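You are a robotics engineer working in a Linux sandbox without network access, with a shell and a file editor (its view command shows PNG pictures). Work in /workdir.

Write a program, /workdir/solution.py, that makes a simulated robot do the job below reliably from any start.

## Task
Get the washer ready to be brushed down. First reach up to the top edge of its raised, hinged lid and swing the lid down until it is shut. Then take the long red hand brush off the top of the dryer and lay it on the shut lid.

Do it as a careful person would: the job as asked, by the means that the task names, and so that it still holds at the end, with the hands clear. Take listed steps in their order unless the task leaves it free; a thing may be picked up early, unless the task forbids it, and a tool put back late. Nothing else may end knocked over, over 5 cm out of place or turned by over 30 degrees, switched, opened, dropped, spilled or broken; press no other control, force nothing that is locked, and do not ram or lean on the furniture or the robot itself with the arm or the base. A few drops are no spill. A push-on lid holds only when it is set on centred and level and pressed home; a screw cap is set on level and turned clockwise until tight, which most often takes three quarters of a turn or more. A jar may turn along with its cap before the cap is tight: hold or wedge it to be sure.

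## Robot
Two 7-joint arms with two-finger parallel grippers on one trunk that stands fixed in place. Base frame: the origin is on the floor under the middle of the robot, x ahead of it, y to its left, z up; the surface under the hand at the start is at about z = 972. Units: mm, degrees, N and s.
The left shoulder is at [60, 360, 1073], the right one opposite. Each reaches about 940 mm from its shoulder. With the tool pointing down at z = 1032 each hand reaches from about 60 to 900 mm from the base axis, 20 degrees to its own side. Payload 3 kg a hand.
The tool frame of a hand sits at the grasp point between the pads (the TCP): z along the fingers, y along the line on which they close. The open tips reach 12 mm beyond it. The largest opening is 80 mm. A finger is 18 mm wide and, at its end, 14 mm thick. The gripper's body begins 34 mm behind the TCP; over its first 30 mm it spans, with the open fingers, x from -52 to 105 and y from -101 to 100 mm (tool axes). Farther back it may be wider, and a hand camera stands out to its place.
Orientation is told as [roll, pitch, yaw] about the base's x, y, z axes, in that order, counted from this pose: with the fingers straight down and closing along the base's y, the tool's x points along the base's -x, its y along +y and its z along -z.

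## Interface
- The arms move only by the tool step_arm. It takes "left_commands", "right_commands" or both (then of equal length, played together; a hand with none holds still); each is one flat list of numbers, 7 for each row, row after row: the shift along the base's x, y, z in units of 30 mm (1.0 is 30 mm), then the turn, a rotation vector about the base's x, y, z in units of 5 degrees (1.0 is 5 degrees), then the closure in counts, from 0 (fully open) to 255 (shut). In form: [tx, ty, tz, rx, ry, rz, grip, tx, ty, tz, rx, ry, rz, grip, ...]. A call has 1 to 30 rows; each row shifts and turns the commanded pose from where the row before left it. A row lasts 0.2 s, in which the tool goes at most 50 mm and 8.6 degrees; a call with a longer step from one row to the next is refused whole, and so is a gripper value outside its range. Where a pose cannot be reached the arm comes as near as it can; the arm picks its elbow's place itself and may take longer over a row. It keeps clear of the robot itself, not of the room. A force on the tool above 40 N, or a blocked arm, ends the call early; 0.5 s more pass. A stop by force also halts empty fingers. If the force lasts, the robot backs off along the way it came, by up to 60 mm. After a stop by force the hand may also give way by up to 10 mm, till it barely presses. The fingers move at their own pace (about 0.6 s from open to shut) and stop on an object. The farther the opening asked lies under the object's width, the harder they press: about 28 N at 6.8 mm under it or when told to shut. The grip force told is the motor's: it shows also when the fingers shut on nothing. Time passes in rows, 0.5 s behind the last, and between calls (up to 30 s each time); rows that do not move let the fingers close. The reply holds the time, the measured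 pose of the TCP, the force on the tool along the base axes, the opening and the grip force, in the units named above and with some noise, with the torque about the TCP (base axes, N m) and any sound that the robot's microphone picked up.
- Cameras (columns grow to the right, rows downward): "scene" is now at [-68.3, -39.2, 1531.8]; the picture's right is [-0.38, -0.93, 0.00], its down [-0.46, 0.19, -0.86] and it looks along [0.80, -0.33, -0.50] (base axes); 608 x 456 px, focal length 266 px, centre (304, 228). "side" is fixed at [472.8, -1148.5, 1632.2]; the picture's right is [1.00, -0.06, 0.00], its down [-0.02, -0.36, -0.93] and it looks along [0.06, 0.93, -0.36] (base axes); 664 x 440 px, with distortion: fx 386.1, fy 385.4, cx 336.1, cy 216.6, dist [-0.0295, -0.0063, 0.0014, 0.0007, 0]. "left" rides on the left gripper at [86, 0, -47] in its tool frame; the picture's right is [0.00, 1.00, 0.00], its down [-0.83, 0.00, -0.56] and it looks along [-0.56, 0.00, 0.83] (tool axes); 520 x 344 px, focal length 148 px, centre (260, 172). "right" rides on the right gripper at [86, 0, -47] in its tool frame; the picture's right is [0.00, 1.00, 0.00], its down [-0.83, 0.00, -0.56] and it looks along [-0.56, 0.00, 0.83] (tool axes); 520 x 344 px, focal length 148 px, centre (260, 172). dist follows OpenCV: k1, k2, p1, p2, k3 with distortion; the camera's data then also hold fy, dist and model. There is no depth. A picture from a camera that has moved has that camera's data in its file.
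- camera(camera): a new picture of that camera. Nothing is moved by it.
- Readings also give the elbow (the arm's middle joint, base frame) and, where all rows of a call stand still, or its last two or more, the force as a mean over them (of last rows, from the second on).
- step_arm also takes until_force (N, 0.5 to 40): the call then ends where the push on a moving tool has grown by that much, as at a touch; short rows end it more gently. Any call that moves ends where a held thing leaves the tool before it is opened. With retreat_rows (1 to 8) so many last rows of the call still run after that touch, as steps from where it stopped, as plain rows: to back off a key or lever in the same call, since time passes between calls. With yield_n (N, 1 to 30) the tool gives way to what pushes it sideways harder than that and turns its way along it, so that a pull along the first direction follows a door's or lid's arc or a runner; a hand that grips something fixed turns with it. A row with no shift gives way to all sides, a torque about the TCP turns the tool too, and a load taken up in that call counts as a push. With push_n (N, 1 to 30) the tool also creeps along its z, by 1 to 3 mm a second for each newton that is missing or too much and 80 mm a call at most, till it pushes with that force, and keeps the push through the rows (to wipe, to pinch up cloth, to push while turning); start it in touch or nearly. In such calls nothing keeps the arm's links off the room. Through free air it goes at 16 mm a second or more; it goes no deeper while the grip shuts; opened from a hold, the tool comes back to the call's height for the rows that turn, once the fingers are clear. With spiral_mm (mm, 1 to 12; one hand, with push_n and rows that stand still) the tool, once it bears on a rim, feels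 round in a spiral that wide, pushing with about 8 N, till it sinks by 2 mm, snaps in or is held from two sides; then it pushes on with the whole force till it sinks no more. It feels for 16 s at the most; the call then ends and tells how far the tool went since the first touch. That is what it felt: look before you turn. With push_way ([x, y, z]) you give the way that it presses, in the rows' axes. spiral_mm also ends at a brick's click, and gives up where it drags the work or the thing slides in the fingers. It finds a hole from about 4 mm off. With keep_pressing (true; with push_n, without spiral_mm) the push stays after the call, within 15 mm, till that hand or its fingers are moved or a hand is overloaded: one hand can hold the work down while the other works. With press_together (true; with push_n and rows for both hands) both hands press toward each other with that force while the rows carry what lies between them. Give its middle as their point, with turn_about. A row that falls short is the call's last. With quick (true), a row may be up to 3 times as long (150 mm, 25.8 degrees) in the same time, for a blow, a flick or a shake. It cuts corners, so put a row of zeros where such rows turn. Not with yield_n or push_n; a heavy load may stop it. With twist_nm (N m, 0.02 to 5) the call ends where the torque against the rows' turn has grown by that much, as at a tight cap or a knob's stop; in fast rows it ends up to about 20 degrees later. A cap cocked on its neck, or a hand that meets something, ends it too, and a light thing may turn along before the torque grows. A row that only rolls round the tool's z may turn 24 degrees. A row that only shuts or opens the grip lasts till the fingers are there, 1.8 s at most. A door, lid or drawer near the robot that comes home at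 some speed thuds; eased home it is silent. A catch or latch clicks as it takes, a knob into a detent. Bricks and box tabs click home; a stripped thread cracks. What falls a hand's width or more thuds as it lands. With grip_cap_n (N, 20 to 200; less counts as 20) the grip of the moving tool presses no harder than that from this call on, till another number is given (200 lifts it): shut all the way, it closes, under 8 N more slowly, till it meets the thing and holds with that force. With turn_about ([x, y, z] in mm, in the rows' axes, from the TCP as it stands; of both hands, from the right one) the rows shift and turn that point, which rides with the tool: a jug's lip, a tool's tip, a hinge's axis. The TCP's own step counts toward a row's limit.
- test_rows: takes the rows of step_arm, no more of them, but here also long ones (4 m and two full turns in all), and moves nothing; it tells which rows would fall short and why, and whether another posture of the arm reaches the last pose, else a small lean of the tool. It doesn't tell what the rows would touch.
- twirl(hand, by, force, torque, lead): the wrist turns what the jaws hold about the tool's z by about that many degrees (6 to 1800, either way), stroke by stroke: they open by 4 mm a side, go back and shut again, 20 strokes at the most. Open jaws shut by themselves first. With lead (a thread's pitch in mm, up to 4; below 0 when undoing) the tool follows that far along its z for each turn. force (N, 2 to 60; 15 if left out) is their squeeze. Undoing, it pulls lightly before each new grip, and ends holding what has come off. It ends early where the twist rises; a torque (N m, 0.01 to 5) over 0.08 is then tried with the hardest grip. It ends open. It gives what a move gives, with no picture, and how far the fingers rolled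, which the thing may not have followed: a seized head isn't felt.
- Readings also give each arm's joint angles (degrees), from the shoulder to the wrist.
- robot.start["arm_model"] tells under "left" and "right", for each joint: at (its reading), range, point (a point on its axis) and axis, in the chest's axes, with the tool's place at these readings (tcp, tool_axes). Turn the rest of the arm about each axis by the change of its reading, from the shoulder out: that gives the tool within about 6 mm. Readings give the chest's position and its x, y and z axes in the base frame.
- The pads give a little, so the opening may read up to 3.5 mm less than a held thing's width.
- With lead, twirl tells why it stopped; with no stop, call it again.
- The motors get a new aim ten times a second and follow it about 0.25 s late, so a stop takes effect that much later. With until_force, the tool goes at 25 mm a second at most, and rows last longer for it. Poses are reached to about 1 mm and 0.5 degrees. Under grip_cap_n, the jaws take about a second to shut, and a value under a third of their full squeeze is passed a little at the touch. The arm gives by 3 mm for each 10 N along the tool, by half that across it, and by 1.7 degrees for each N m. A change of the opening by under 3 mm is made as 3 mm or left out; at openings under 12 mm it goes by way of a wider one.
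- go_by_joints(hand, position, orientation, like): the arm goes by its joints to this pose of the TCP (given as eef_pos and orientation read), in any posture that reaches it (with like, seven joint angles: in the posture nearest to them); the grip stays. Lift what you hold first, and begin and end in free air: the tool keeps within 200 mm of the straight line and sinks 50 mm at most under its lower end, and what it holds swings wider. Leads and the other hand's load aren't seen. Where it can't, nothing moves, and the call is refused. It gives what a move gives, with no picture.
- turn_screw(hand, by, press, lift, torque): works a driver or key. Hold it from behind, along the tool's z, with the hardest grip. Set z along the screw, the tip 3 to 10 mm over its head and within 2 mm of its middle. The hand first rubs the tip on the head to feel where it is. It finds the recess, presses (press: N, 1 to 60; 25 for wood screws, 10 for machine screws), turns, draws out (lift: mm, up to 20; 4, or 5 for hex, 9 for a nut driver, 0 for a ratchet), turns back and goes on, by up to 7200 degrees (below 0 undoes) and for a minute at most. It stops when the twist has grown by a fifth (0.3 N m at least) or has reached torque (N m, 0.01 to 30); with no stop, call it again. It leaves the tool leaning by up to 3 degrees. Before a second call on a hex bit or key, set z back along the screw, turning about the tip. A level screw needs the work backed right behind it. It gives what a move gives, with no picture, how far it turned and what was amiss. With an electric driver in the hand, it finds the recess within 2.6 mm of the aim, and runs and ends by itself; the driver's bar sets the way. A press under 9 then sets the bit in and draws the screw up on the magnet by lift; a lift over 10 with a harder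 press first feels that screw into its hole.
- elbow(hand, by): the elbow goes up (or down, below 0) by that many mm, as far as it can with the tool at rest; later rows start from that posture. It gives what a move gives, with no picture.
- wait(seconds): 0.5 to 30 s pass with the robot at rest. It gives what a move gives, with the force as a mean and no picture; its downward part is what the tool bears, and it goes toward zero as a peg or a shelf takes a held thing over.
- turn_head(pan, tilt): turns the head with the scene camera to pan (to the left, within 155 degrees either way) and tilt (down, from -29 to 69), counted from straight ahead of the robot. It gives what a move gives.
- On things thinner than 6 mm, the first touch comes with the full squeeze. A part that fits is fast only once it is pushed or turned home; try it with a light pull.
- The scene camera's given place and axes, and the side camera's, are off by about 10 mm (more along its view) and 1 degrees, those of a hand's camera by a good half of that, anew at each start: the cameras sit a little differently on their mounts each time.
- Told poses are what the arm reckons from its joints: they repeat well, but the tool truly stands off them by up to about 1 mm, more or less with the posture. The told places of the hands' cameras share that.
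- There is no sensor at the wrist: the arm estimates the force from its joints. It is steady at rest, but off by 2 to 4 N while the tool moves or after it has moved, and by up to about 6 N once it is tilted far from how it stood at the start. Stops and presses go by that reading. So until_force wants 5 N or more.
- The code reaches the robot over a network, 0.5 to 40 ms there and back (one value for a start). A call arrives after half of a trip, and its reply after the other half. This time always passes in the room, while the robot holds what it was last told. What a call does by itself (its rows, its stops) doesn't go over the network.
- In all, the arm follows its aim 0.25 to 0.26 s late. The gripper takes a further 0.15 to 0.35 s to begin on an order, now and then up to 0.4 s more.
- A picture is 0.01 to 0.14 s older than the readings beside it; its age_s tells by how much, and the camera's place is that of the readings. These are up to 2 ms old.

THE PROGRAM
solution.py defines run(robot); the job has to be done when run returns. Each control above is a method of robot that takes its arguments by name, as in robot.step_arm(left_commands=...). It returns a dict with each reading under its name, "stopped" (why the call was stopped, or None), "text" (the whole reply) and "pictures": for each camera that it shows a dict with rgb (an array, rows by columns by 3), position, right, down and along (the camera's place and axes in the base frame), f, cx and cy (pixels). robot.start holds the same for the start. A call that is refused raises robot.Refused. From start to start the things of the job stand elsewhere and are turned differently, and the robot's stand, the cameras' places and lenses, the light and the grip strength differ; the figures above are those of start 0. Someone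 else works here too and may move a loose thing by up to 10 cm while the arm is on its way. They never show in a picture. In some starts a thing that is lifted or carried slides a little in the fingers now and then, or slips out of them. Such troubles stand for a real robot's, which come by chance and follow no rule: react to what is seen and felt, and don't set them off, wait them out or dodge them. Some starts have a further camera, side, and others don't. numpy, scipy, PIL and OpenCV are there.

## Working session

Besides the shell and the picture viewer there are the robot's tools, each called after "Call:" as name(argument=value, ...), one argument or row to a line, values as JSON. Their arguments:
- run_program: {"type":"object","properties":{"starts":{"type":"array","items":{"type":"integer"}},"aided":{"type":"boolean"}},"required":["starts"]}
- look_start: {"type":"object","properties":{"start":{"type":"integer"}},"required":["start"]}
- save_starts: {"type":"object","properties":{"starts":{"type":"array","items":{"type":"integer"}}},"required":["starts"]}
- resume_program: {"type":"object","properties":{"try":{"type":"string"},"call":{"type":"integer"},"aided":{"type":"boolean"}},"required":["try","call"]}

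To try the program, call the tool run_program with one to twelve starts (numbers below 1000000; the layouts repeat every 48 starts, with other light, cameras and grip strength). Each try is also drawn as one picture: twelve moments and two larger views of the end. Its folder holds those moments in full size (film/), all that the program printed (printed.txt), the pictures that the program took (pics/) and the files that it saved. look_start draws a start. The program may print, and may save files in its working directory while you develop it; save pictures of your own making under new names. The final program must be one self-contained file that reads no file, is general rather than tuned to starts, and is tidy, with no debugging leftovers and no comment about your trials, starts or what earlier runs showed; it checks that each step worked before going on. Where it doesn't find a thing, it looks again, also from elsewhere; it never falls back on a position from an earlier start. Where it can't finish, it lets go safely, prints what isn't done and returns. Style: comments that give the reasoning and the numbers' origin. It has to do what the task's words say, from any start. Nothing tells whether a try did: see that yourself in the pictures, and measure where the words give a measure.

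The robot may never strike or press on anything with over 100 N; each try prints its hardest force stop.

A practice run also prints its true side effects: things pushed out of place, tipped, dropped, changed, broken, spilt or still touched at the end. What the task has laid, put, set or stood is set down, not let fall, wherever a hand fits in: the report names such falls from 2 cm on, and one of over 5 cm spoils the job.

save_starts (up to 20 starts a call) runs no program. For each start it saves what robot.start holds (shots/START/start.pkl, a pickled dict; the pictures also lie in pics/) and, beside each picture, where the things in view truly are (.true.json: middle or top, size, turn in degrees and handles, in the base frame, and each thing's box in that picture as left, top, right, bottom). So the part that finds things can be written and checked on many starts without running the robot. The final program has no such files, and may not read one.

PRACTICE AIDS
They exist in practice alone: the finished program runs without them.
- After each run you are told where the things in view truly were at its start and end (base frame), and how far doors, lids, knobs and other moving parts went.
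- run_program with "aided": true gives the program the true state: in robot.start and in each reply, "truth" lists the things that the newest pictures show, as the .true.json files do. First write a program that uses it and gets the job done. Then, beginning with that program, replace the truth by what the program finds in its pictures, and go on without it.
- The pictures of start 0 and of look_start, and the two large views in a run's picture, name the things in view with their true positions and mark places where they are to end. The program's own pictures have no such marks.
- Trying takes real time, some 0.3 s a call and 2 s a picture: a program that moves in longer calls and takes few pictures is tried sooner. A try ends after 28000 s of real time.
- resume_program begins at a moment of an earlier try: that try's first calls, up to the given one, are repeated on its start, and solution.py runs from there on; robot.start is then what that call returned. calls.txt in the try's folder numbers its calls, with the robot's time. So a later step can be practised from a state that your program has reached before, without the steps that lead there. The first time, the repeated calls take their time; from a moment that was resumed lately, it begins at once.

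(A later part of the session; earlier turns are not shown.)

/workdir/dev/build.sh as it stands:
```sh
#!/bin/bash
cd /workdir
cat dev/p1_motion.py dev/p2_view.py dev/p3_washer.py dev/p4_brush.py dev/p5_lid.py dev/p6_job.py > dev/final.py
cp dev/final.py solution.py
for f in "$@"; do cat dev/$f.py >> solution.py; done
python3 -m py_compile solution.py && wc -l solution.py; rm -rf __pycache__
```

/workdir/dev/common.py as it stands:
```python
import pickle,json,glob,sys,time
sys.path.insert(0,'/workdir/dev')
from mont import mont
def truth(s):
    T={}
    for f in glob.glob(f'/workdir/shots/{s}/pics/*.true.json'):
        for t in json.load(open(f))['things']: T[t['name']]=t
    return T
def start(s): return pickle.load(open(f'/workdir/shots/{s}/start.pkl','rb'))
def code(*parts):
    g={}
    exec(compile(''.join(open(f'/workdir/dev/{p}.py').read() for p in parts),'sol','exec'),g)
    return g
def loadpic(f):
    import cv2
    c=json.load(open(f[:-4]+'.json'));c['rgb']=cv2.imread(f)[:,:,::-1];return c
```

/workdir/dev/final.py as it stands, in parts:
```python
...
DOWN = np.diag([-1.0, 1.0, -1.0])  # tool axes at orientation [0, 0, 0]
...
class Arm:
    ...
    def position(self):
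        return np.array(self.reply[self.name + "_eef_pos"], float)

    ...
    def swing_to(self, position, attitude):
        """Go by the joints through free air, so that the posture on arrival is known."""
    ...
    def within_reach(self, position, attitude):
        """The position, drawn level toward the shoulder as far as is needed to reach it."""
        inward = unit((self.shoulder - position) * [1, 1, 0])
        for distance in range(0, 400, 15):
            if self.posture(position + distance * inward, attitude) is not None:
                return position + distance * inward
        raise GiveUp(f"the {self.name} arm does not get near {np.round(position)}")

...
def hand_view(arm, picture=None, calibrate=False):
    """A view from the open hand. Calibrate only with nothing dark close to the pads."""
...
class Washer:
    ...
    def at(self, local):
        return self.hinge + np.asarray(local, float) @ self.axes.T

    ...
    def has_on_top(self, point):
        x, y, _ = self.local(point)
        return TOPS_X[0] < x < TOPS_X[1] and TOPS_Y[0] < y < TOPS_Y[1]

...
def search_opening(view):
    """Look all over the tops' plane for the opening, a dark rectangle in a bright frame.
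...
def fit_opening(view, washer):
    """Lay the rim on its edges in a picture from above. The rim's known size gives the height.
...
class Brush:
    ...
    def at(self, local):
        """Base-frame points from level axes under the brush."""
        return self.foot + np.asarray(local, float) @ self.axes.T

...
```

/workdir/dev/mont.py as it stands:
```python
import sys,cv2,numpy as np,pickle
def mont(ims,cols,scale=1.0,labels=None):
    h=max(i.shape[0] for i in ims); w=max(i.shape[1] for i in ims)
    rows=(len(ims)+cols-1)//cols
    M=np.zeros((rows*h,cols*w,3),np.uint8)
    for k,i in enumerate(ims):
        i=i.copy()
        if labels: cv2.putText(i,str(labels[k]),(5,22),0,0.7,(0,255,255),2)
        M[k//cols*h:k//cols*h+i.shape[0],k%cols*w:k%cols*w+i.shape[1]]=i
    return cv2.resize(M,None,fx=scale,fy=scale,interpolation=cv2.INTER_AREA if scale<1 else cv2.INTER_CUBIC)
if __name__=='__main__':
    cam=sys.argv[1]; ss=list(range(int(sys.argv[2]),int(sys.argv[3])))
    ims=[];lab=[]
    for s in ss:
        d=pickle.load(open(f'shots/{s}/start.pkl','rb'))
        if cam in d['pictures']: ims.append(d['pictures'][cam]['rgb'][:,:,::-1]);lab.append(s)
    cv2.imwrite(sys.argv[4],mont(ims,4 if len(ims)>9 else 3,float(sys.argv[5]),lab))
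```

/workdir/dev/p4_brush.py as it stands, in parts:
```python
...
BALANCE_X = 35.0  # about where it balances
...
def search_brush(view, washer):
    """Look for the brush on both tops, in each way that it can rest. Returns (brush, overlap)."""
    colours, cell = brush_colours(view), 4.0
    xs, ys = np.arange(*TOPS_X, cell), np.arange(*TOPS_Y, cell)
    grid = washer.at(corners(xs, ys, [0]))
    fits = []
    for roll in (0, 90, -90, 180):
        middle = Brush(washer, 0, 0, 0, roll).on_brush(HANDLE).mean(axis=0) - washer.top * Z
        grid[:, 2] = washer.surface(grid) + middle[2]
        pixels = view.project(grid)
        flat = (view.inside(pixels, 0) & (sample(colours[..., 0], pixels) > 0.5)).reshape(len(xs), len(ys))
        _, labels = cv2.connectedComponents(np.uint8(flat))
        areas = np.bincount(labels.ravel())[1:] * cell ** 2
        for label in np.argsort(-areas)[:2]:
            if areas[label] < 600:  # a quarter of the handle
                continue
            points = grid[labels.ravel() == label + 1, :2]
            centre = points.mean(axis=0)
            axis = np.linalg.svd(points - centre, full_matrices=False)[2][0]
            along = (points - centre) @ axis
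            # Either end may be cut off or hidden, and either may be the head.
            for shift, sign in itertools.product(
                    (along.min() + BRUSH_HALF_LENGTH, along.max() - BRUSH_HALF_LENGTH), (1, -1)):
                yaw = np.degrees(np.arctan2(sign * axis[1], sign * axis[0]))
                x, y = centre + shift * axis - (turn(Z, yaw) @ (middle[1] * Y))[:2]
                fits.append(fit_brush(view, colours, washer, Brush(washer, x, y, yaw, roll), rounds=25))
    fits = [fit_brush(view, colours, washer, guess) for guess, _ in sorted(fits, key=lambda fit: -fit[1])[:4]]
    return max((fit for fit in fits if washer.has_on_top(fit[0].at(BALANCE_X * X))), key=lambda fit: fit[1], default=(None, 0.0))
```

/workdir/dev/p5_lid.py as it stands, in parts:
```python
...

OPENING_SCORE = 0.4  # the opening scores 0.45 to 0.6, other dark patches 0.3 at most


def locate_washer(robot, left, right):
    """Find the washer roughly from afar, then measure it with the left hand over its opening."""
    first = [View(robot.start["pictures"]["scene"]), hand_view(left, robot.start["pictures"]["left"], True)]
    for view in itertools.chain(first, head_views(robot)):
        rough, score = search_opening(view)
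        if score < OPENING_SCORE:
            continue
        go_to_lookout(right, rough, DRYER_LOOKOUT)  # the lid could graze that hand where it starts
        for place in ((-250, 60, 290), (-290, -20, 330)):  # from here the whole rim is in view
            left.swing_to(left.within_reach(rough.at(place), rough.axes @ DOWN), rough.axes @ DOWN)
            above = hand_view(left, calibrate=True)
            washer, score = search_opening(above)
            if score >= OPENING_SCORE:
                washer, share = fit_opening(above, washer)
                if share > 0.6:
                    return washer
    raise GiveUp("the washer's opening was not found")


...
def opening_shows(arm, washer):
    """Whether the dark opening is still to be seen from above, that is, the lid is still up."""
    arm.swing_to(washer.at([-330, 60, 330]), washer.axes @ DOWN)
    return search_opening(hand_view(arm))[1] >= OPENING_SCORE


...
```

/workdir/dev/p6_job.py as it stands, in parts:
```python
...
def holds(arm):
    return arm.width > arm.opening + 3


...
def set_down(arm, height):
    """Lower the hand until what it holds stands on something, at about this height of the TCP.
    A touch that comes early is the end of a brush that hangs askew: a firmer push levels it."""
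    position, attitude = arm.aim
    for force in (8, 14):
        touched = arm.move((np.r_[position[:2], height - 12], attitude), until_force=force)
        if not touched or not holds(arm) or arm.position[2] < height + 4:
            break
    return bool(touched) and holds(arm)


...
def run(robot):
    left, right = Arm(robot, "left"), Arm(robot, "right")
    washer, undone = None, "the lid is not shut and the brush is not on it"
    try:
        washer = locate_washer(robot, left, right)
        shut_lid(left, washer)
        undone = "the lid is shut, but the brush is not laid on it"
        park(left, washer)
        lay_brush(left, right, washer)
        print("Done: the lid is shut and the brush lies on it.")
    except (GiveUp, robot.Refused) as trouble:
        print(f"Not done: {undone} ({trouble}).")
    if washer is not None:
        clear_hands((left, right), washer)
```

View /workdir/dev/m1.png

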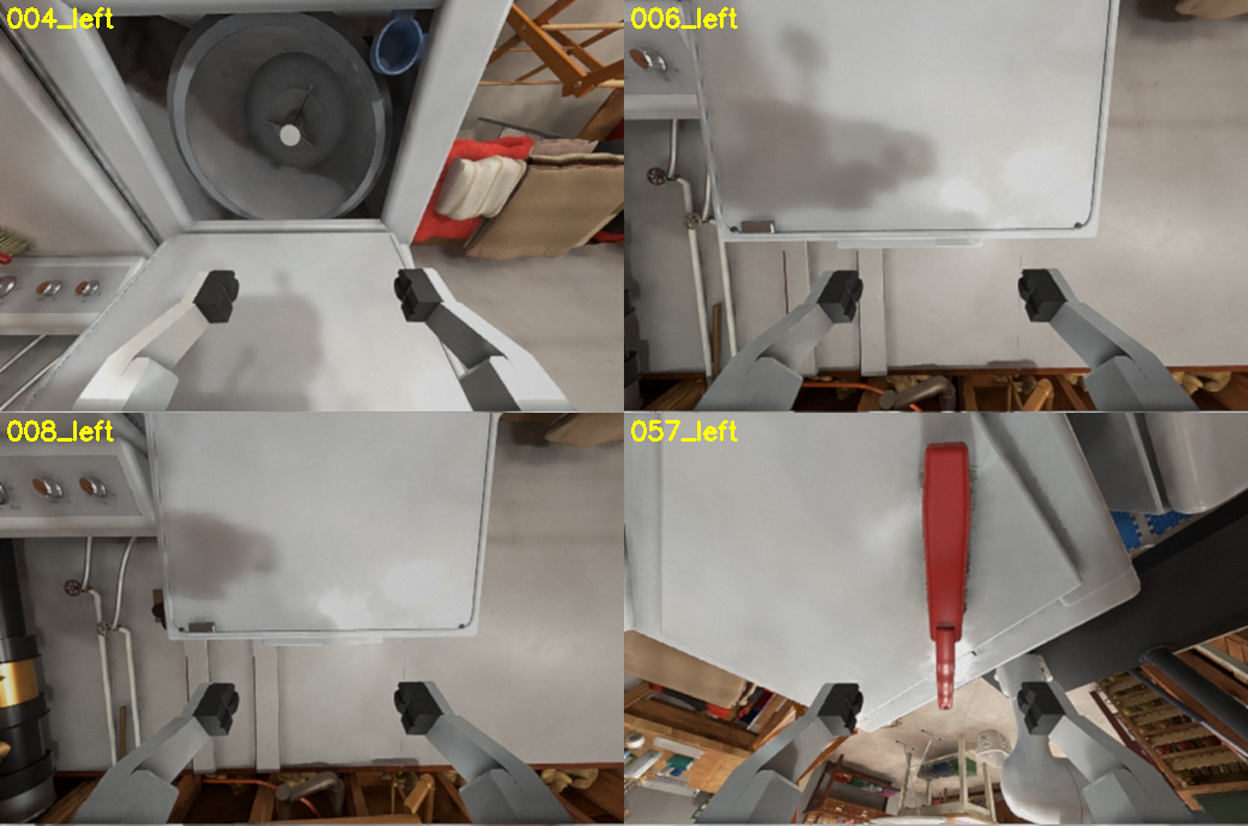

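```bash
cd /workdir; python3 - <<'E'
import re
p='dev/p5_lid.py';s=open(p).read()
s=s.replace("""        for place in ((-250, 60, 290), (-290, -20, 330)):  # from here the whole rim is in view
            left.swing_to(left.within_reach(rough.at(place), rough.axes @ DOWN), rough.axes @ DOWN)
            above = hand_view(left, calibrate=True)
            washer, score = search_opening(above)
            if score >= OPENING_SCORE:
                washer, share = fit_opening(above, washer)
                if share > 0.6:
                    return washer
""","""        for place in ((-275, 60, 290), (-300, -20, 330)):  # from here the whole rim is in view
            left.swing_to(left.within_reach(rough.at(place), rough.axes @ DOWN), rough.axes @ DOWN)
            above = hand_view(left, calibrate=True)
            washer, share = fit_opening(above, search_opening(above)[0])
            if share > RIM_SHARE:
                return washer
""")
s=s.replace("""OPENING_SCORE = 0.4  # the opening scores 0.45 to 0.6, other dark patches 0.3 at most
""","""OPENING_SCORE = 0.4  # the opening scores 0.45 to 0.6, other dark patches 0.3 at most
RIM_SHARE = 0.6      # a rim that is laid right has some 90 % of its points on an edge
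""")
s=s.replace("""    return search_opening(hand_view(arm))[1] >= OPENING_SCORE""","""    return fit_opening(hand_view(arm), washer)[1] > RIM_SHARE""")
open(p,'w').write(s)
p='dev/p6_job.py';s=open(p).read()
s=s.replace('''    A touch that comes early is the end of a brush that hangs askew: a firmer push levels it."""''','''    A touch that comes early may be the end of a brush that hangs askew: a firmer push levels it.
    Returns whether the brush was set down from the grip that it was taken in."""''')
s=s.replace("""    return bool(touched) and holds(arm)
""","""    return bool(touched) and holds(arm) and arm.position[2] < height + 12
""")
open(p,'w').write(s)
E
cat > dev/t13.py <<'E'
from common import *
import numpy as np,re
g=code('p1_motion','p2_view','p3_washer','p4_brush','p5_lid','p6_job')
for d in ['016_start8','019_start18','019_start19','019_start12']:
    L=open(f'/workdir/runs/{d}/log.txt').read()
    m=re.search(r'fit_opening -> \(W\(\[([^\]]*)\],([-\d.]+)\)',L);W=g['Washer']([float(x) for x in m.group(1).split()],float(m.group(2)))
    mt=np.array([float(x) for x in re.search(r'find_mount -> \(\[([^\]]*)\]',L).group(1).split()])
    for f in sorted(glob.glob(f'/workdir/runs/{d}/pics/*_left.png')):
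        v=g['View'](loadpic(f),mt)
        print(d,f[-12:],v.origin.round(),'share %.2f'%g['fit_opening'](v,W)[1],'search %.2f'%g['search_opening'](v)[1],'angle',np.round(g['find_lid_angle'](v,W),2))
E
python3 dev/t13.py
```

```text
016_start8 000_left.png [ 488.  361. 1354.] share 0.91 search 0.44 angle [ 7.58e+01 -2.00e-02]
016_start8 003_left.png [ 448.  114. 1321.] share 0.93 search 0.58 angle [1.034e+02 5.000e-02]
016_start8 006_left.png [ 535.   94. 1313.] share 0.00 search 0.00 angle [92.2   0.37]
016_start8 022_left.png [ 535.   94. 1313.] share 0.00 search 0.00 angle [99.8 -0. ]
016_start8 024_left.png [ 476.   33. 1323.] share 0.00 search 0.12 angle [7.7e+01 2.0e-02]
016_start8 026_left.png [ 373.  112. 1361.] share 0.00 search 0.15 angle [8.6e+01 2.0e-02]
019_start18 000_left.png [ 141.  247. 1610.] share 0.92 search 0.57 angle [ 1.056e+02 -2.000e-02]
019_start18 004_left.png [ 523.  482. 1321.] share 0.93 search 0.43 angle [106.2   -0.36]
019_start18 006_left.png [ 583.  440. 1314.] share 0.00 search 0.00 angle [92.4   0.46]
019_start18 008_left.png [ 524.  379. 1324.] share 0.00 search 0.00 angle [92.4   0.49]
019_start18 057_left.png [ 616.  168. 1205.] share 0.03 search 0.22 angle [ 8.28e+01 -1.00e-02]
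019_start19 000_left.png [ 488.  361. 1354.] share 0.87 search 0.46 angle [ 9.28e+01 -2.00e-02]
019_start19 004_left.png [ 434.  124. 1322.] share 0.93 search 0.59 angle [106.4  -0. ]
019_start19 006_left.png [ 535.   92. 1316.] share 0.00 search 0.00 angle [92.2   0.35]
019_start12 000_left.png [ 186.  198. 1610.] share 0.97 search 0.59 angle [ 9.18e+01 -1.00e-02]
019_start12 003_left.png [ 553.  303. 1322.] share 0.93 search 0.57 angle [1.056e+02 1.000e-02]
019_start12 006_left.png [ 632.  292. 1314.] share 0.00 search 0.00 angle [92.8   0.31]
```

```bash
cd /workdir; python3 - <<'E'
p='dev/p6_job.py';s=open(p).read()
s=s.replace("""    except (GiveUp, robot.Refused) as trouble:
        print(f"Not done: {undone} ({trouble}).")""","""    except Exception as trouble:  # whatever the reason, the hands still have to let go and leave
        print(f"Not done: {undone} ({type(trouble).__name__}: {trouble}).")""")
open(p,'w').write(s)
p='dev/p4_brush.py';s=open(p).read()
s=s.replace("""    return max((fit for fit in fits if washer.has_on_top(fit[0].at(BALANCE_X * X))), key=lambda fit: fit[1], default=(None, 0.0))""","""    fits = [fit for fit in fits if washer.has_on_top(fit[0].at(BALANCE_X * X))]
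    return max(fits, key=lambda fit: fit[1], default=(None, 0.0))""")
open(p,'w').write(s)
E
dev/build.sh dbg
```

```text
1013 solution.py
```

Call:
run_program(
  starts=[18,21,22,23,24,25,26,27,28,29,30,31],
)

```text
start 18: the program ran to its end; ended at 107 s after 54 calls; force stops 0; side effects: none; picture: runs/022_start18/film.png
truly, at the start (base frame, mm): washer lid middle [846.0, 399.0, 1189.0], turned to 92.0 degrees (shut 0.0, open 104.0); hand brush middle [792.0, -397.0, 1011.0], turned 46.0 degrees; laundry soap bar middle [600.0, -410.0, 987.0], turned -90.0 degrees
truly, at the end (base frame, mm): washer lid middle [633.0, 399.0, 985.0], turned to -0.0 degrees (shut 0.0, open 104.0); hand brush middle [640.0, 400.0, 1031.0], turned -44.0 degrees; laundry soap bar middle [600.0, -410.0, 987.0], turned -90.0 degrees
truly, parts that move: washer lid turns from 0 (shut) to 104 (open) degrees: 92 at the start, -0 to 92 on the way, -0 at the end; washer start button slides from 0 (shut) to 5 (open) mm: -0 at the start, -0 to -0 on the way, -0 at the end; dryer timer dial turns from 0 (shut) to 180 (open) degrees: -0 at the start, -0 to -0 on the way, -0 at the end; dryer start button slides from 0 (shut) to 5 (open) mm: -0 at the start, -0 to -0 on the way, -0 at the end; dryer wrinkle care dial turns from 0 (shut) to 60 (open) degrees: 0 at the start, 0 to 0 on the way, 0 at the end; dryer heat dial turns from 0 (shut) to 120 (open) degrees: 0 at the start, 0 to 0 on the way, 0 at the end; cold supply valve turns from 0 (shut) to 270 (open) degrees: 270 at the start, 270 to 270 on the way, 270 at the end; dryer drum turns from 0 (shut) to 360 (open) degrees: 0 at the start, 0 to 0 on the way, 0 at the end
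Done: the lid is shut and the brush lies on it.

start 21: the program ran to its end; ended at 80 s after 40 calls; force stops 0; side effects: none; picture: runs/022_start21/film.png
truly, at the start (base frame, mm): washer lid middle [796.0, 49.0, 1189.0], turned to 92.0 degrees (shut 0.0, open 104.0); hand brush middle [648.0, -435.0, 1011.0], turned 38.0 degrees; washer start button middle [862.0, -190.0, 1056.0], slid to -0.0 (shut 0.0, open 5.0); dryer heat dial middle [904.0, -456.0, 1058.0], turned to 0.0 degrees (shut 0.0, open 120.0)
truly, at the end (base frame, mm): washer lid middle [583.0, 49.0, 985.0], turned to -0.0 degrees (shut 0.0, open 104.0); hand brush middle [589.0, 55.0, 1031.0], turned 38.0 degrees; laundry soap bar middle [723.0, -650.0, 987.0], turned -90.0 degrees
truly, parts that move: washer lid turns from 0 (shut) to 104 (open) degrees: 92 at the start, -0 to 92 on the way, -0 at the end; washer start button slides from 0 (shut) to 5 (open) mm: -0 at the start, -0 to -0 on the way, -0 at the end; dryer heat dial turns from 0 (shut) to 120 (open) degrees: 0 at the start, 0 to 0 on the way, 0 at the end; dryer wrinkle care dial turns from 0 (shut) to 60 (open) degrees: 0 at the start, 0 to 0 on the way, 0 at the end; dryer timer dial turns from 0 (shut) to 180 (open) degrees: -0 at the start, -0 to -0 on the way, -0 at the end; washer temperature dial turns from 0 (shut) to 120 (open) degrees: 0 at the start, 0 to 0 on the way, 0 at the end; washer load size dial turns from 0 (shut) to 120 (open) degrees: 60 at the start, 60 to 60 on the way, 60 at the end
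Done: the lid is shut and the brush lies on it.

start 22: the program ran to its end; ended at 79 s after 40 calls; force stops 0; side effects: none; picture: runs/022_start22/film.png
truly, at the start (base frame, mm): washer lid middle [796.0, 49.0, 1189.0], turned to 92.0 degrees (shut 0.0, open 104.0); hand brush middle [522.0, -461.0, 1011.0], turned -171.0 degrees; laundry soap bar middle [550.0, -581.0, 987.0], turned -90.0 degrees; dryer heat dial middle [904.0, -456.0, 1058.0], turned to 0.0 degrees (shut 0.0, open 120.0)
truly, at the end (base frame, mm): washer lid middle [583.0, 49.0, 985.0], turned to -0.0 degrees (shut 0.0, open 104.0); hand brush middle [591.0, 54.0, 1031.0], turned -141.0 degrees; laundry soap bar middle [550.0, -581.0, 987.0], turned -90.0 degrees
truly, parts that move: washer lid turns from 0 (shut) to 104 (open) degrees: 92 at the start, -0 to 92 on the way, -0 at the end; dryer heat dial turns from 0 (shut) to 120 (open) degrees: 0 at the start, 0 to 0 on the way, 0 at the end; dryer wrinkle care dial turns from 0 (shut) to 60 (open) degrees: 0 at the start, 0 to 0 on the way, 0 at the end; washer cycle dial turns from 0 (shut) to 250 (open) degrees: 0 at the start, 0 to 0 on the way, 0 at the end; washer temperature dial turns from 0 (shut) to 120 (open) degrees: 0 at the start, 0 to 0 on the way, 0 at the end; washer start button slides from 0 (shut) to 5 (open) mm: -0 at the start, -0 to -0 on the way, -0 at the end; washer load size dial turns from 0 (shut) to 120 (open) degrees: 60 at the start, 60 to 60 on the way, 60 at the end
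Done: the lid is shut and the brush lies on it.

start 23: the program ran to its end; ended at 99 s after 53 calls; force stops 0; side effects: none; picture: runs/022_start23/film.png
truly, at the start (base frame, mm): washer lid middle [796.0, 49.0, 1189.0], turned to 92.0 degrees (shut 0.0, open 104.0); hand brush middle [534.0, -514.0, 1011.0], turned 116.0 degrees; washer load size dial middle [858.0, 295.0, 1058.0], turned to 60.0 degrees (shut 0.0, open 120.0); washer temperature dial middle [858.0, 190.0, 1058.0], turned to 0.0 degrees (shut 0.0, open 120.0); dryer heat dial middle [904.0, -456.0, 1058.0], turned to 0.0 degrees (shut 0.0, open 120.0)
truly, at the end (base frame, mm): washer lid middle [583.0, 49.0, 985.0], turned to -0.0 degrees (shut 0.0, open 104.0); hand brush middle [599.0, 59.0, 1010.0], turned 105.0 degrees; laundry soap bar middle [550.0, -752.0, 987.0], turned -90.0 degrees
truly, parts that move: washer lid turns from 0 (shut) to 104 (open) degrees: 92 at the start, -0 to 92 on the way, -0 at the end; washer load size dial turns from 0 (shut) to 120 (open) degrees: 60 at the start, 60 to 60 on the way, 60 at the end; washer temperature dial turns from 0 (shut) to 120 (open) degrees: 0 at the start, 0 to 0 on the way, 0 at the end; dryer heat dial turns from 0 (shut) to 120 (open) degrees: 0 at the start, 0 to 0 on the way, 0 at the end; dryer wrinkle care dial turns from 0 (shut) to 60 (open) degrees: 0 at the start, 0 to 0 on the way, 0 at the end; dryer timer dial turns from 0 (shut) to 180 (open) degrees: -0 at the start, -0 to -0 on the way, -0 at the end; washer cycle dial turns from 0 (shut) to 250 (open) degrees: 0 at the start, 0 to 0 on the way, 0 at the end
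Done: the lid is shut and the brush lies on it.

start 24: the program ran to its end; ended at 79 s after 40 calls; force stops 0; side effects: none; picture: runs/022_start24/film.png
truly, at the start (base frame, mm): washer lid middle [796.0, 49.0, 1189.0], turned to 92.0 degrees (shut 0.0, open 104.0); hand brush middle [438.0, -439.0, 1011.0], turned -119.0 degrees; washer start button middle [862.0, -190.0, 1056.0], slid to -0.0 (shut 0.0, open 5.0); dryer heat dial middle [904.0, -456.0, 1058.0], turned to 0.0 degrees (shut 0.0, open 120.0); laundry soap bar middle [519.0, -650.0, 987.0], turned -90.0 degrees
truly, at the end (base frame, mm): washer lid middle [583.0, 49.0, 985.0], turned to -0.0 degrees (shut 0.0, open 104.0); hand brush middle [591.0, 56.0, 1031.0], turned -119.0 degrees; laundry soap bar middle [519.0, -650.0, 987.0], turned -90.0 degrees
truly, parts that move: washer lid turns from 0 (shut) to 104 (open) degrees: 92 at the start, -0 to 92 on the way, -0 at the end; washer start button slides from 0 (shut) to 5 (open) mm: -0 at the start, -0 to -0 on the way, -0 at the end; dryer heat dial turns from 0 (shut) to 120 (open) degrees: 0 at the start, 0 to 0 on the way, 0 at the end; washer cycle dial turns from 0 (shut) to 250 (open) degrees: -0 at the start, -0 to -0 on the way, -0 at the end; washer temperature dial turns from 0 (shut) to 120 (open) degrees: 0 at the start, 0 to 0 on the way, 0 at the end; washer load size dial turns from 0 (shut) to 120 (open) degrees: 60 at the start, 60 to 60 on the way, 60 at the end
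Done: the lid is shut and the brush lies on it.

start 25: the program ran to its end; ended at 101 s after 54 calls; force stops 0; side effects: none; picture: runs/022_start25/film.png
truly, at the start (base frame, mm): washer lid middle [846.0, 299.0, 1189.0], turned to 92.0 degrees (shut 0.0, open 104.0); hand brush middle [769.0, -307.0, 1011.0], turned 70.0 degrees; laundry soap bar middle [600.0, -357.0, 987.0], turned -90.0 degrees
truly, at the end (base frame, mm): washer lid middle [633.0, 299.0, 985.0], turned to -0.0 degrees (shut 0.0, open 104.0); hand brush middle [639.0, 298.0, 1031.0], turned 85.0 degrees; laundry soap bar middle [600.0, -357.0, 987.0], turned -90.0 degrees
truly, parts that move: washer lid turns from 0 (shut) to 104 (open) degrees: 92 at the start, -0 to 92 on the way, -0 at the end; washer start button slides from 0 (shut) to 5 (open) mm: -0 at the start, -0 to -0 on the way, -0 at the end; dryer wrinkle care dial turns from 0 (shut) to 60 (open) degrees: 0 at the start, 0 to 0 on the way, 0 at the end; dryer heat dial turns from 0 (shut) to 120 (open) degrees: 0 at the start, 0 to 0 on the way, 0 at the end; dryer timer dial turns from 0 (shut) to 180 (open) degrees: -0 at the start, -0 to -0 on the way, -0 at the end; dryer start button slides from 0 (shut) to 5 (open) mm: -0 at the start, -0 to -0 on the way, -0 at the end; washer cycle dial turns from 0 (shut) to 250 (open) degrees: 0 at the start, 0 to 0 on the way, 0 at the end; washer temperature dial turns from 0 (shut) to 120 (open) degrees: 0 at the start, 0 to 0 on the way, 0 at the end
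Done: the lid is shut and the brush lies on it.

start 26: the program ran to its end; ended at 81 s after 40 calls; force stops 0; side effects: none; picture: runs/022_start26/film.png
truly, at the start (base frame, mm): washer lid middle [846.0, 49.0, 1189.0], turned to 92.0 degrees (shut 0.0, open 104.0); hand brush middle [531.0, -458.0, 1011.0], turned -133.0 degrees; washer load size dial middle [908.0, 295.0, 1058.0], turned to 60.0 degrees (shut 0.0, open 120.0); washer temperature dial middle [908.0, 190.0, 1058.0], turned to 0.0 degrees (shut 0.0, open 120.0)
truly, at the end (base frame, mm): washer lid middle [633.0, 49.0, 985.0], turned to -0.0 degrees (shut 0.0, open 104.0); hand brush middle [642.0, 49.0, 1031.0], turned -133.0 degrees; laundry soap bar middle [600.0, -762.0, 987.0], turned -90.0 degrees
truly, parts that move: washer lid turns from 0 (shut) to 104 (open) degrees: 92 at the start, -0 to 92 on the way, -0 at the end; washer load size dial turns from 0 (shut) to 120 (open) degrees: 60 at the start, 60 to 60 on the way, 60 at the end; washer temperature dial turns from 0 (shut) to 120 (open) degrees: 0 at the start, 0 to 0 on the way, 0 at the end; dryer heat dial turns from 0 (shut) to 120 (open) degrees: 0 at the start, 0 to 0 on the way, 0 at the end; washer start button slides from 0 (shut) to 5 (open) mm: -0 at the start, -0 to -0 on the way, -0 at the end
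Done: the lid is shut and the brush lies on it.

start 27: the program ran to its end; ended at 80 s after 40 calls; force stops 0; side effects: none; picture: runs/022_start27/film.png
truly, at the start (base frame, mm): washer lid middle [896.0, 249.0, 1189.0], turned to 92.0 degrees (shut 0.0, open 104.0); hand brush middle [583.0, -246.0, 1011.0], turned -174.0 degrees; laundry soap bar middle [650.0, -403.0, 987.0], turned -90.0 degrees
truly, at the end (base frame, mm): washer lid middle [683.0, 249.0, 985.0], turned to -0.0 degrees (shut 0.0, open 104.0); hand brush middle [634.0, 204.0, 1031.0], turned -129.0 degrees; laundry soap bar middle [650.0, -403.0, 987.0], turned -90.0 degrees
truly, parts that move: washer lid turns from 0 (shut) to 104 (open) degrees: 92 at the start, -0 to 92 on the way, -0 at the end; washer load size dial turns from 0 (shut) to 120 (open) degrees: 60 at the start, 60 to 60 on the way, 60 at the end; washer start button slides from 0 (shut) to 5 (open) mm: -0 at the start, -0 to -0 on the way, -0 at the end; washer temperature dial turns from 0 (shut) to 120 (open) degrees: 0 at the start, 0 to 0 on the way, 0 at the end
Done: the lid is shut and the brush lies on it.

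start 28: the program ran to its end; ended at 81 s after 41 calls; force stops 0; side effects: none; picture: runs/022_start28/film.png
truly, at the start (base frame, mm): washer lid middle [796.0, 249.0, 1189.0], turned to 92.0 degrees (shut 0.0, open 104.0); hand brush middle [802.0, -266.0, 1011.0], turned -120.0 degrees; laundry soap bar middle [550.0, -521.0, 987.0], turned -90.0 degrees; dryer wrinkle care dial middle [904.0, -356.0, 1058.0], turned to 0.0 degrees (shut 0.0, open 60.0); dryer heat dial middle [904.0, -256.0, 1058.0], turned to 0.0 degrees (shut 0.0, open 120.0); dryer timer dial middle [904.0, -496.0, 1058.0], turned to -0.0 degrees (shut 0.0, open 180.0)
truly, at the end (base frame, mm): washer lid middle [583.0, 249.0, 985.0], turned to -0.0 degrees (shut 0.0, open 104.0); hand brush middle [590.0, 253.0, 1031.0], turned -120.0 degrees; laundry soap bar middle [550.0, -521.0, 987.0], turned -90.0 degrees
truly, parts that move: washer lid turns from 0 (shut) to 104 (open) degrees: 92 at the start, -0 to 92 on the way, -0 at the end; dryer wrinkle care dial turns from 0 (shut) to 60 (open) degrees: 0 at the start, 0 to 0 on the way, 0 at the end; dryer heat dial turns from 0 (shut) to 120 (open) degrees: 0 at the start, 0 to 0 on the way, 0 at the end; dryer timer dial turns from 0 (shut) to 180 (open) degrees: -0 at the start, -0 to -0 on the way, -0 at the end; washer start button slides from 0 (shut) to 5 (open) mm: -0 at the start, -0 to -0 on the way, -0 at the end; dryer start button slides from 0 (shut) to 5 (open) mm: -0 at the start, -0 to -0 on the way, -0 at the end; washer cycle dial turns from 0 (shut) to 250 (open) degrees: 0 at the start, 0 to 0 on the way, 0 at the end; washer temperature dial turns from 0 (shut) to 120 (open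) degrees: 0 at the start, 0 to 0 on the way, 0 at the end
Done: the lid is shut and the brush lies on it.

start 29: the program ran to its end; ended at 191 s after 125 calls; force stops 0; side effects: none; picture: runs/022_start29/film.png
truly, at the start (base frame, mm): washer lid middle [896.0, 249.0, 1189.0], turned to 92.0 degrees (shut 0.0, open 104.0); hand brush middle [818.0, -294.0, 1011.0], turned 1.0 degrees; laundry soap bar middle [650.0, -374.0, 987.0], turned -90.0 degrees
truly, at the end (base frame, mm): washer lid middle [683.0, 249.0, 985.0], turned to -0.0 degrees (shut 0.0, open 104.0); hand brush middle [614.0, 183.0, 1010.0], turned -71.0 degrees; laundry soap bar middle [652.0, -390.0, 987.0], turned -90.0 degrees
truly, parts that move: washer lid turns from 0 (shut) to 104 (open) degrees: 92 at the start, -0 to 92 on the way, -0 at the end; washer load size dial turns from 0 (shut) to 120 (open) degrees: 60 at the start, 60 to 60 on the way, 60 at the end; dryer heat dial turns from 0 (shut) to 120 (open) degrees: 0 at the start, 0 to 0 on the way, 0 at the end; dryer wrinkle care dial turns from 0 (shut) to 60 (open) degrees: 0 at the start, 0 to 0 on the way, 0 at the end; dryer timer dial turns from 0 (shut) to 180 (open) degrees: -0 at the start, -0 to -0 on the way, -0 at the end; washer start button slides from 0 (shut) to 5 (open) mm: -0 at the start, -0 to -0 on the way, -0 at the end; dryer start button slides from 0 (shut) to 5 (open) mm: -0 at the start, -0 to -0 on the way, -0 at the end; dryer drum turns from 0 (shut) to 360 (open) degrees: 0 at the start, 0 to 0 on the way, 0 at the end
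Done: the lid is shut and the brush lies on it.

start 30: the program ran to its end; ended at 82 s after 40 calls; force stops 0; side effects: none; picture: runs/022_start30/film.png
truly, at the start (base frame, mm): washer lid middle [796.0, 49.0, 1189.0], turned to 92.0 degrees (shut 0.0, open 104.0); hand brush middle [469.0, -601.0, 1011.0], turned 44.0 degrees; washer start button middle [862.0, -190.0, 1056.0], slid to -0.0 (shut 0.0, open 5.0); dryer heat dial middle [904.0, -456.0, 1058.0], turned to 0.0 degrees (shut 0.0, open 120.0); laundry soap bar middle [638.0, -650.0, 987.0], turned -90.0 degrees
truly, at the end (base frame, mm): washer lid middle [583.0, 49.0, 985.0], turned to -0.0 degrees (shut 0.0, open 104.0); hand brush middle [587.0, 54.0, 1031.0], turned 44.0 degrees; laundry soap bar middle [638.0, -650.0, 987.0], turned -90.0 degrees
truly, parts that move: washer lid turns from 0 (shut) to 104 (open) degrees: 92 at the start, -0 to 92 on the way, -0 at the end; washer start button slides from 0 (shut) to 5 (open) mm: -0 at the start, -0 to -0 on the way, -0 at the end; dryer heat dial turns from 0 (shut) to 120 (open) degrees: 0 at the start, 0 to 0 on the way, 0 at the end; dryer wrinkle care dial turns from 0 (shut) to 60 (open) degrees: 0 at the start, 0 to 0 on the way, 0 at the end; dryer timer dial turns from 0 (shut) to 180 (open) degrees: -0 at the start, -0 to -0 on the way, -0 at the end; dryer door turns from 0 (shut) to 115 (open) degrees: 0 at the start, 0 to 0 on the way, 0 at the end; washer cycle dial turns from 0 (shut) to 250 (open) degrees: 0 at the start, 0 to 0 on the way, 0 at the end; washer temperature dial turns from 0 (shut) to 120 (open) degrees: 0 at the start, 0 to 0 on the way, 0 at the end
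Done: the lid is shut and the brush lies on it.

start 31: the program ran to its end; ended at 85 s after 41 calls; force stops 0; side effects: none; picture: runs/022_start31/film.png
truly, at the start (base frame, mm): washer lid middle [796.0, 49.0, 1189.0], turned to 92.0 degrees (shut 0.0, open 104.0); hand brush middle [764.0, -485.0, 1011.0], turned -59.0 degrees; washer start button middle [862.0, -190.0, 1056.0], slid to -0.0 (shut 0.0, open 5.0); dryer heat dial middle [904.0, -456.0, 1058.0], turned to 0.0 degrees (shut 0.0, open 120.0)
truly, at the end (base frame, mm): washer lid middle [583.0, 49.0, 985.0], turned to -0.0 degrees (shut 0.0, open 104.0); hand brush middle [587.0, 52.0, 1031.0], turned -59.0 degrees; laundry soap bar middle [550.0, -710.0, 987.0], turned -90.0 degrees
truly, parts that move: washer lid turns from 0 (shut) to 104 (open) degrees: 92 at the start, -0 to 92 on the way, -0 at the end; washer start button slides from 0 (shut) to 5 (open) mm: -0 at the start, -0 to -0 on the way, -0 at the end; dryer heat dial turns from 0 (shut) to 120 (open) degrees: 0 at the start, 0 to 0 on the way, 0 at the end; dryer wrinkle care dial turns from 0 (shut) to 60 (open) degrees: 0 at the start, 0 to 0 on the way, 0 at the end; dryer timer dial turns from 0 (shut) to 180 (open) degrees: -0 at the start, -0 to -0 on the way, -0 at the end; dryer start button slides from 0 (shut) to 5 (open) mm: -0 at the start, -0 to -0 on the way, -0 at the end; washer cycle dial turns from 0 (shut) to 250 (open) degrees: 0 at the start, 0 to 0 on the way, 0 at the end; washer temperature dial turns from 0 (shut) to 120 (open) degrees: -0 at the start, -0 to -0 on the way, -0 at the end
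Done: the lid is shut and the brush lies on it.
```

```bash
cd /workdir; python3 dev/rep.py 022
```

```text
start18 ang(92.00, 0.44) swing:T err4 <44.3 click> press_lid:T S794,-402,45:.87 S791,-400,46:.95 F789,-401,46:.93 carry:T S531,259,-45:.97 S529,260,-43:.98 F530,260,-44:.96 carry:T S638,404,-43:.98
start21 ang(92.00, 0.43) swing:T err3 <43.2 click> press_lid:T S649,-431,39:.91 S646,-437,38:.96 F646,-437,38:.95 carry:T S585,53,38:.96
start22 ang(92.00, 0.48) swing:T err4 <44.6 click> press_lid:T S519,-463,-170:.88 S518,-463,-170:.96 F518,-461,-170:.95 carry:T S589,50,-141:.95
start23 ang(92.00, 0.40) swing:T err3 <44.9 click> press_lid:T S532,-513,116:.89 S534,-516,116:.94 F534,-515,116:.84 !!72.0 the held thing left the tool; the carry:F S578,-19,109r90:.90 S576,-17,109r90:.87 F576,-17,109r90:.87 carry:T S590,57,106r90:.86
start24 ang(92.00, 0.28) swing:T err3 <44.2 click> press_lid:T S434,-442,-119:.87 S436,-443,-119:.92 F435,-442,-119:.92 carry:T S589,52,-119:.93
start25 ang(92.00, 0.42) swing:T err3 <43.1 click> press_lid:T S763,-307,71:.82 S767,-312,70:.90 F768,-310,70:.89 carry:T S548,200,86:.93 S547,210,85:.96 F548,209,85:.96 carry:T S637,303,86:.97
start26 ang(91.80, 0.53) swing:T err3 <45.6 click> press_lid:T S529,-460,-132:.81 S530,-461,-132:.92 F529,-461,-132:.93 carry:T S640,46,-132:.94
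start27 ang(92.40, 0.38) swing:T err4 <45.5 click> press_lid:T S580,-247,-174:.73 S580,-247,-174:.93 F578,-247,-174:.91 carry:T S634,203,-129:.92
start28 ang(92.20, 0.46) swing:T err4 <44.4 click> press_lid:T S798,-266,-120:.87 S800,-270,-120:.93 F800,-269,-120:.93 carry:T S589,250,-120:.93
start29 ang(92.60, 0.42) swing:T err3 <43.2 click> press_lid:T S820,-292,2:.85 S814,-294,2:.97 F814,-294,2:.95 !!64.8 the held thing left the tool; the carry:F S696,-283,4r90:.90 S698,-282,5r90:.85 F699,-281,5r90:.86 S698,-282,5r90:.84 S699,-282,4r90:.84 F698,-282,5r90:.85 S698,-282,5r90:.84 S698,-282,5r90:.85 F699,-281,5r90:.85 S698,-282,5r90:.85 S698,-282,4r90:.85 F698,-282,5r90:.85 S698,-282,5r90:.86 S698,-282,5r90:.86 F699,-282,5r90:.86 S699,-282,5r90:.85 S698,-282,5r90:.85 F699,-282,5r90:.86 S699,-282,5r90:.85 S698,-281,5r90:.85 F700,-282,5r90:.84 S698,-282,5r90:.85 S698,-282,5r90:.85 F700,-281,5r90:.84 S698,-282,4r90:.84 S697,-283,4r90:.88 F701,-283,4r90:.90 carry:T S618,188,-70r90:.91
start30 ang(92.40, 0.43) swing:T err4 <45.6 click> press_lid:T S469,-601,44:.89 S468,-603,44:.92 F468,-603,44:.91 carry:T S584,51,44:.94
start31 ang(92.00, 0.43) swing:T err2 <45.9 click> press_lid:T S759,-483,-59:.85 S766,-488,-59:.91 F765,-486,-59:.85 carry:T S588,50,-59:.94
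```

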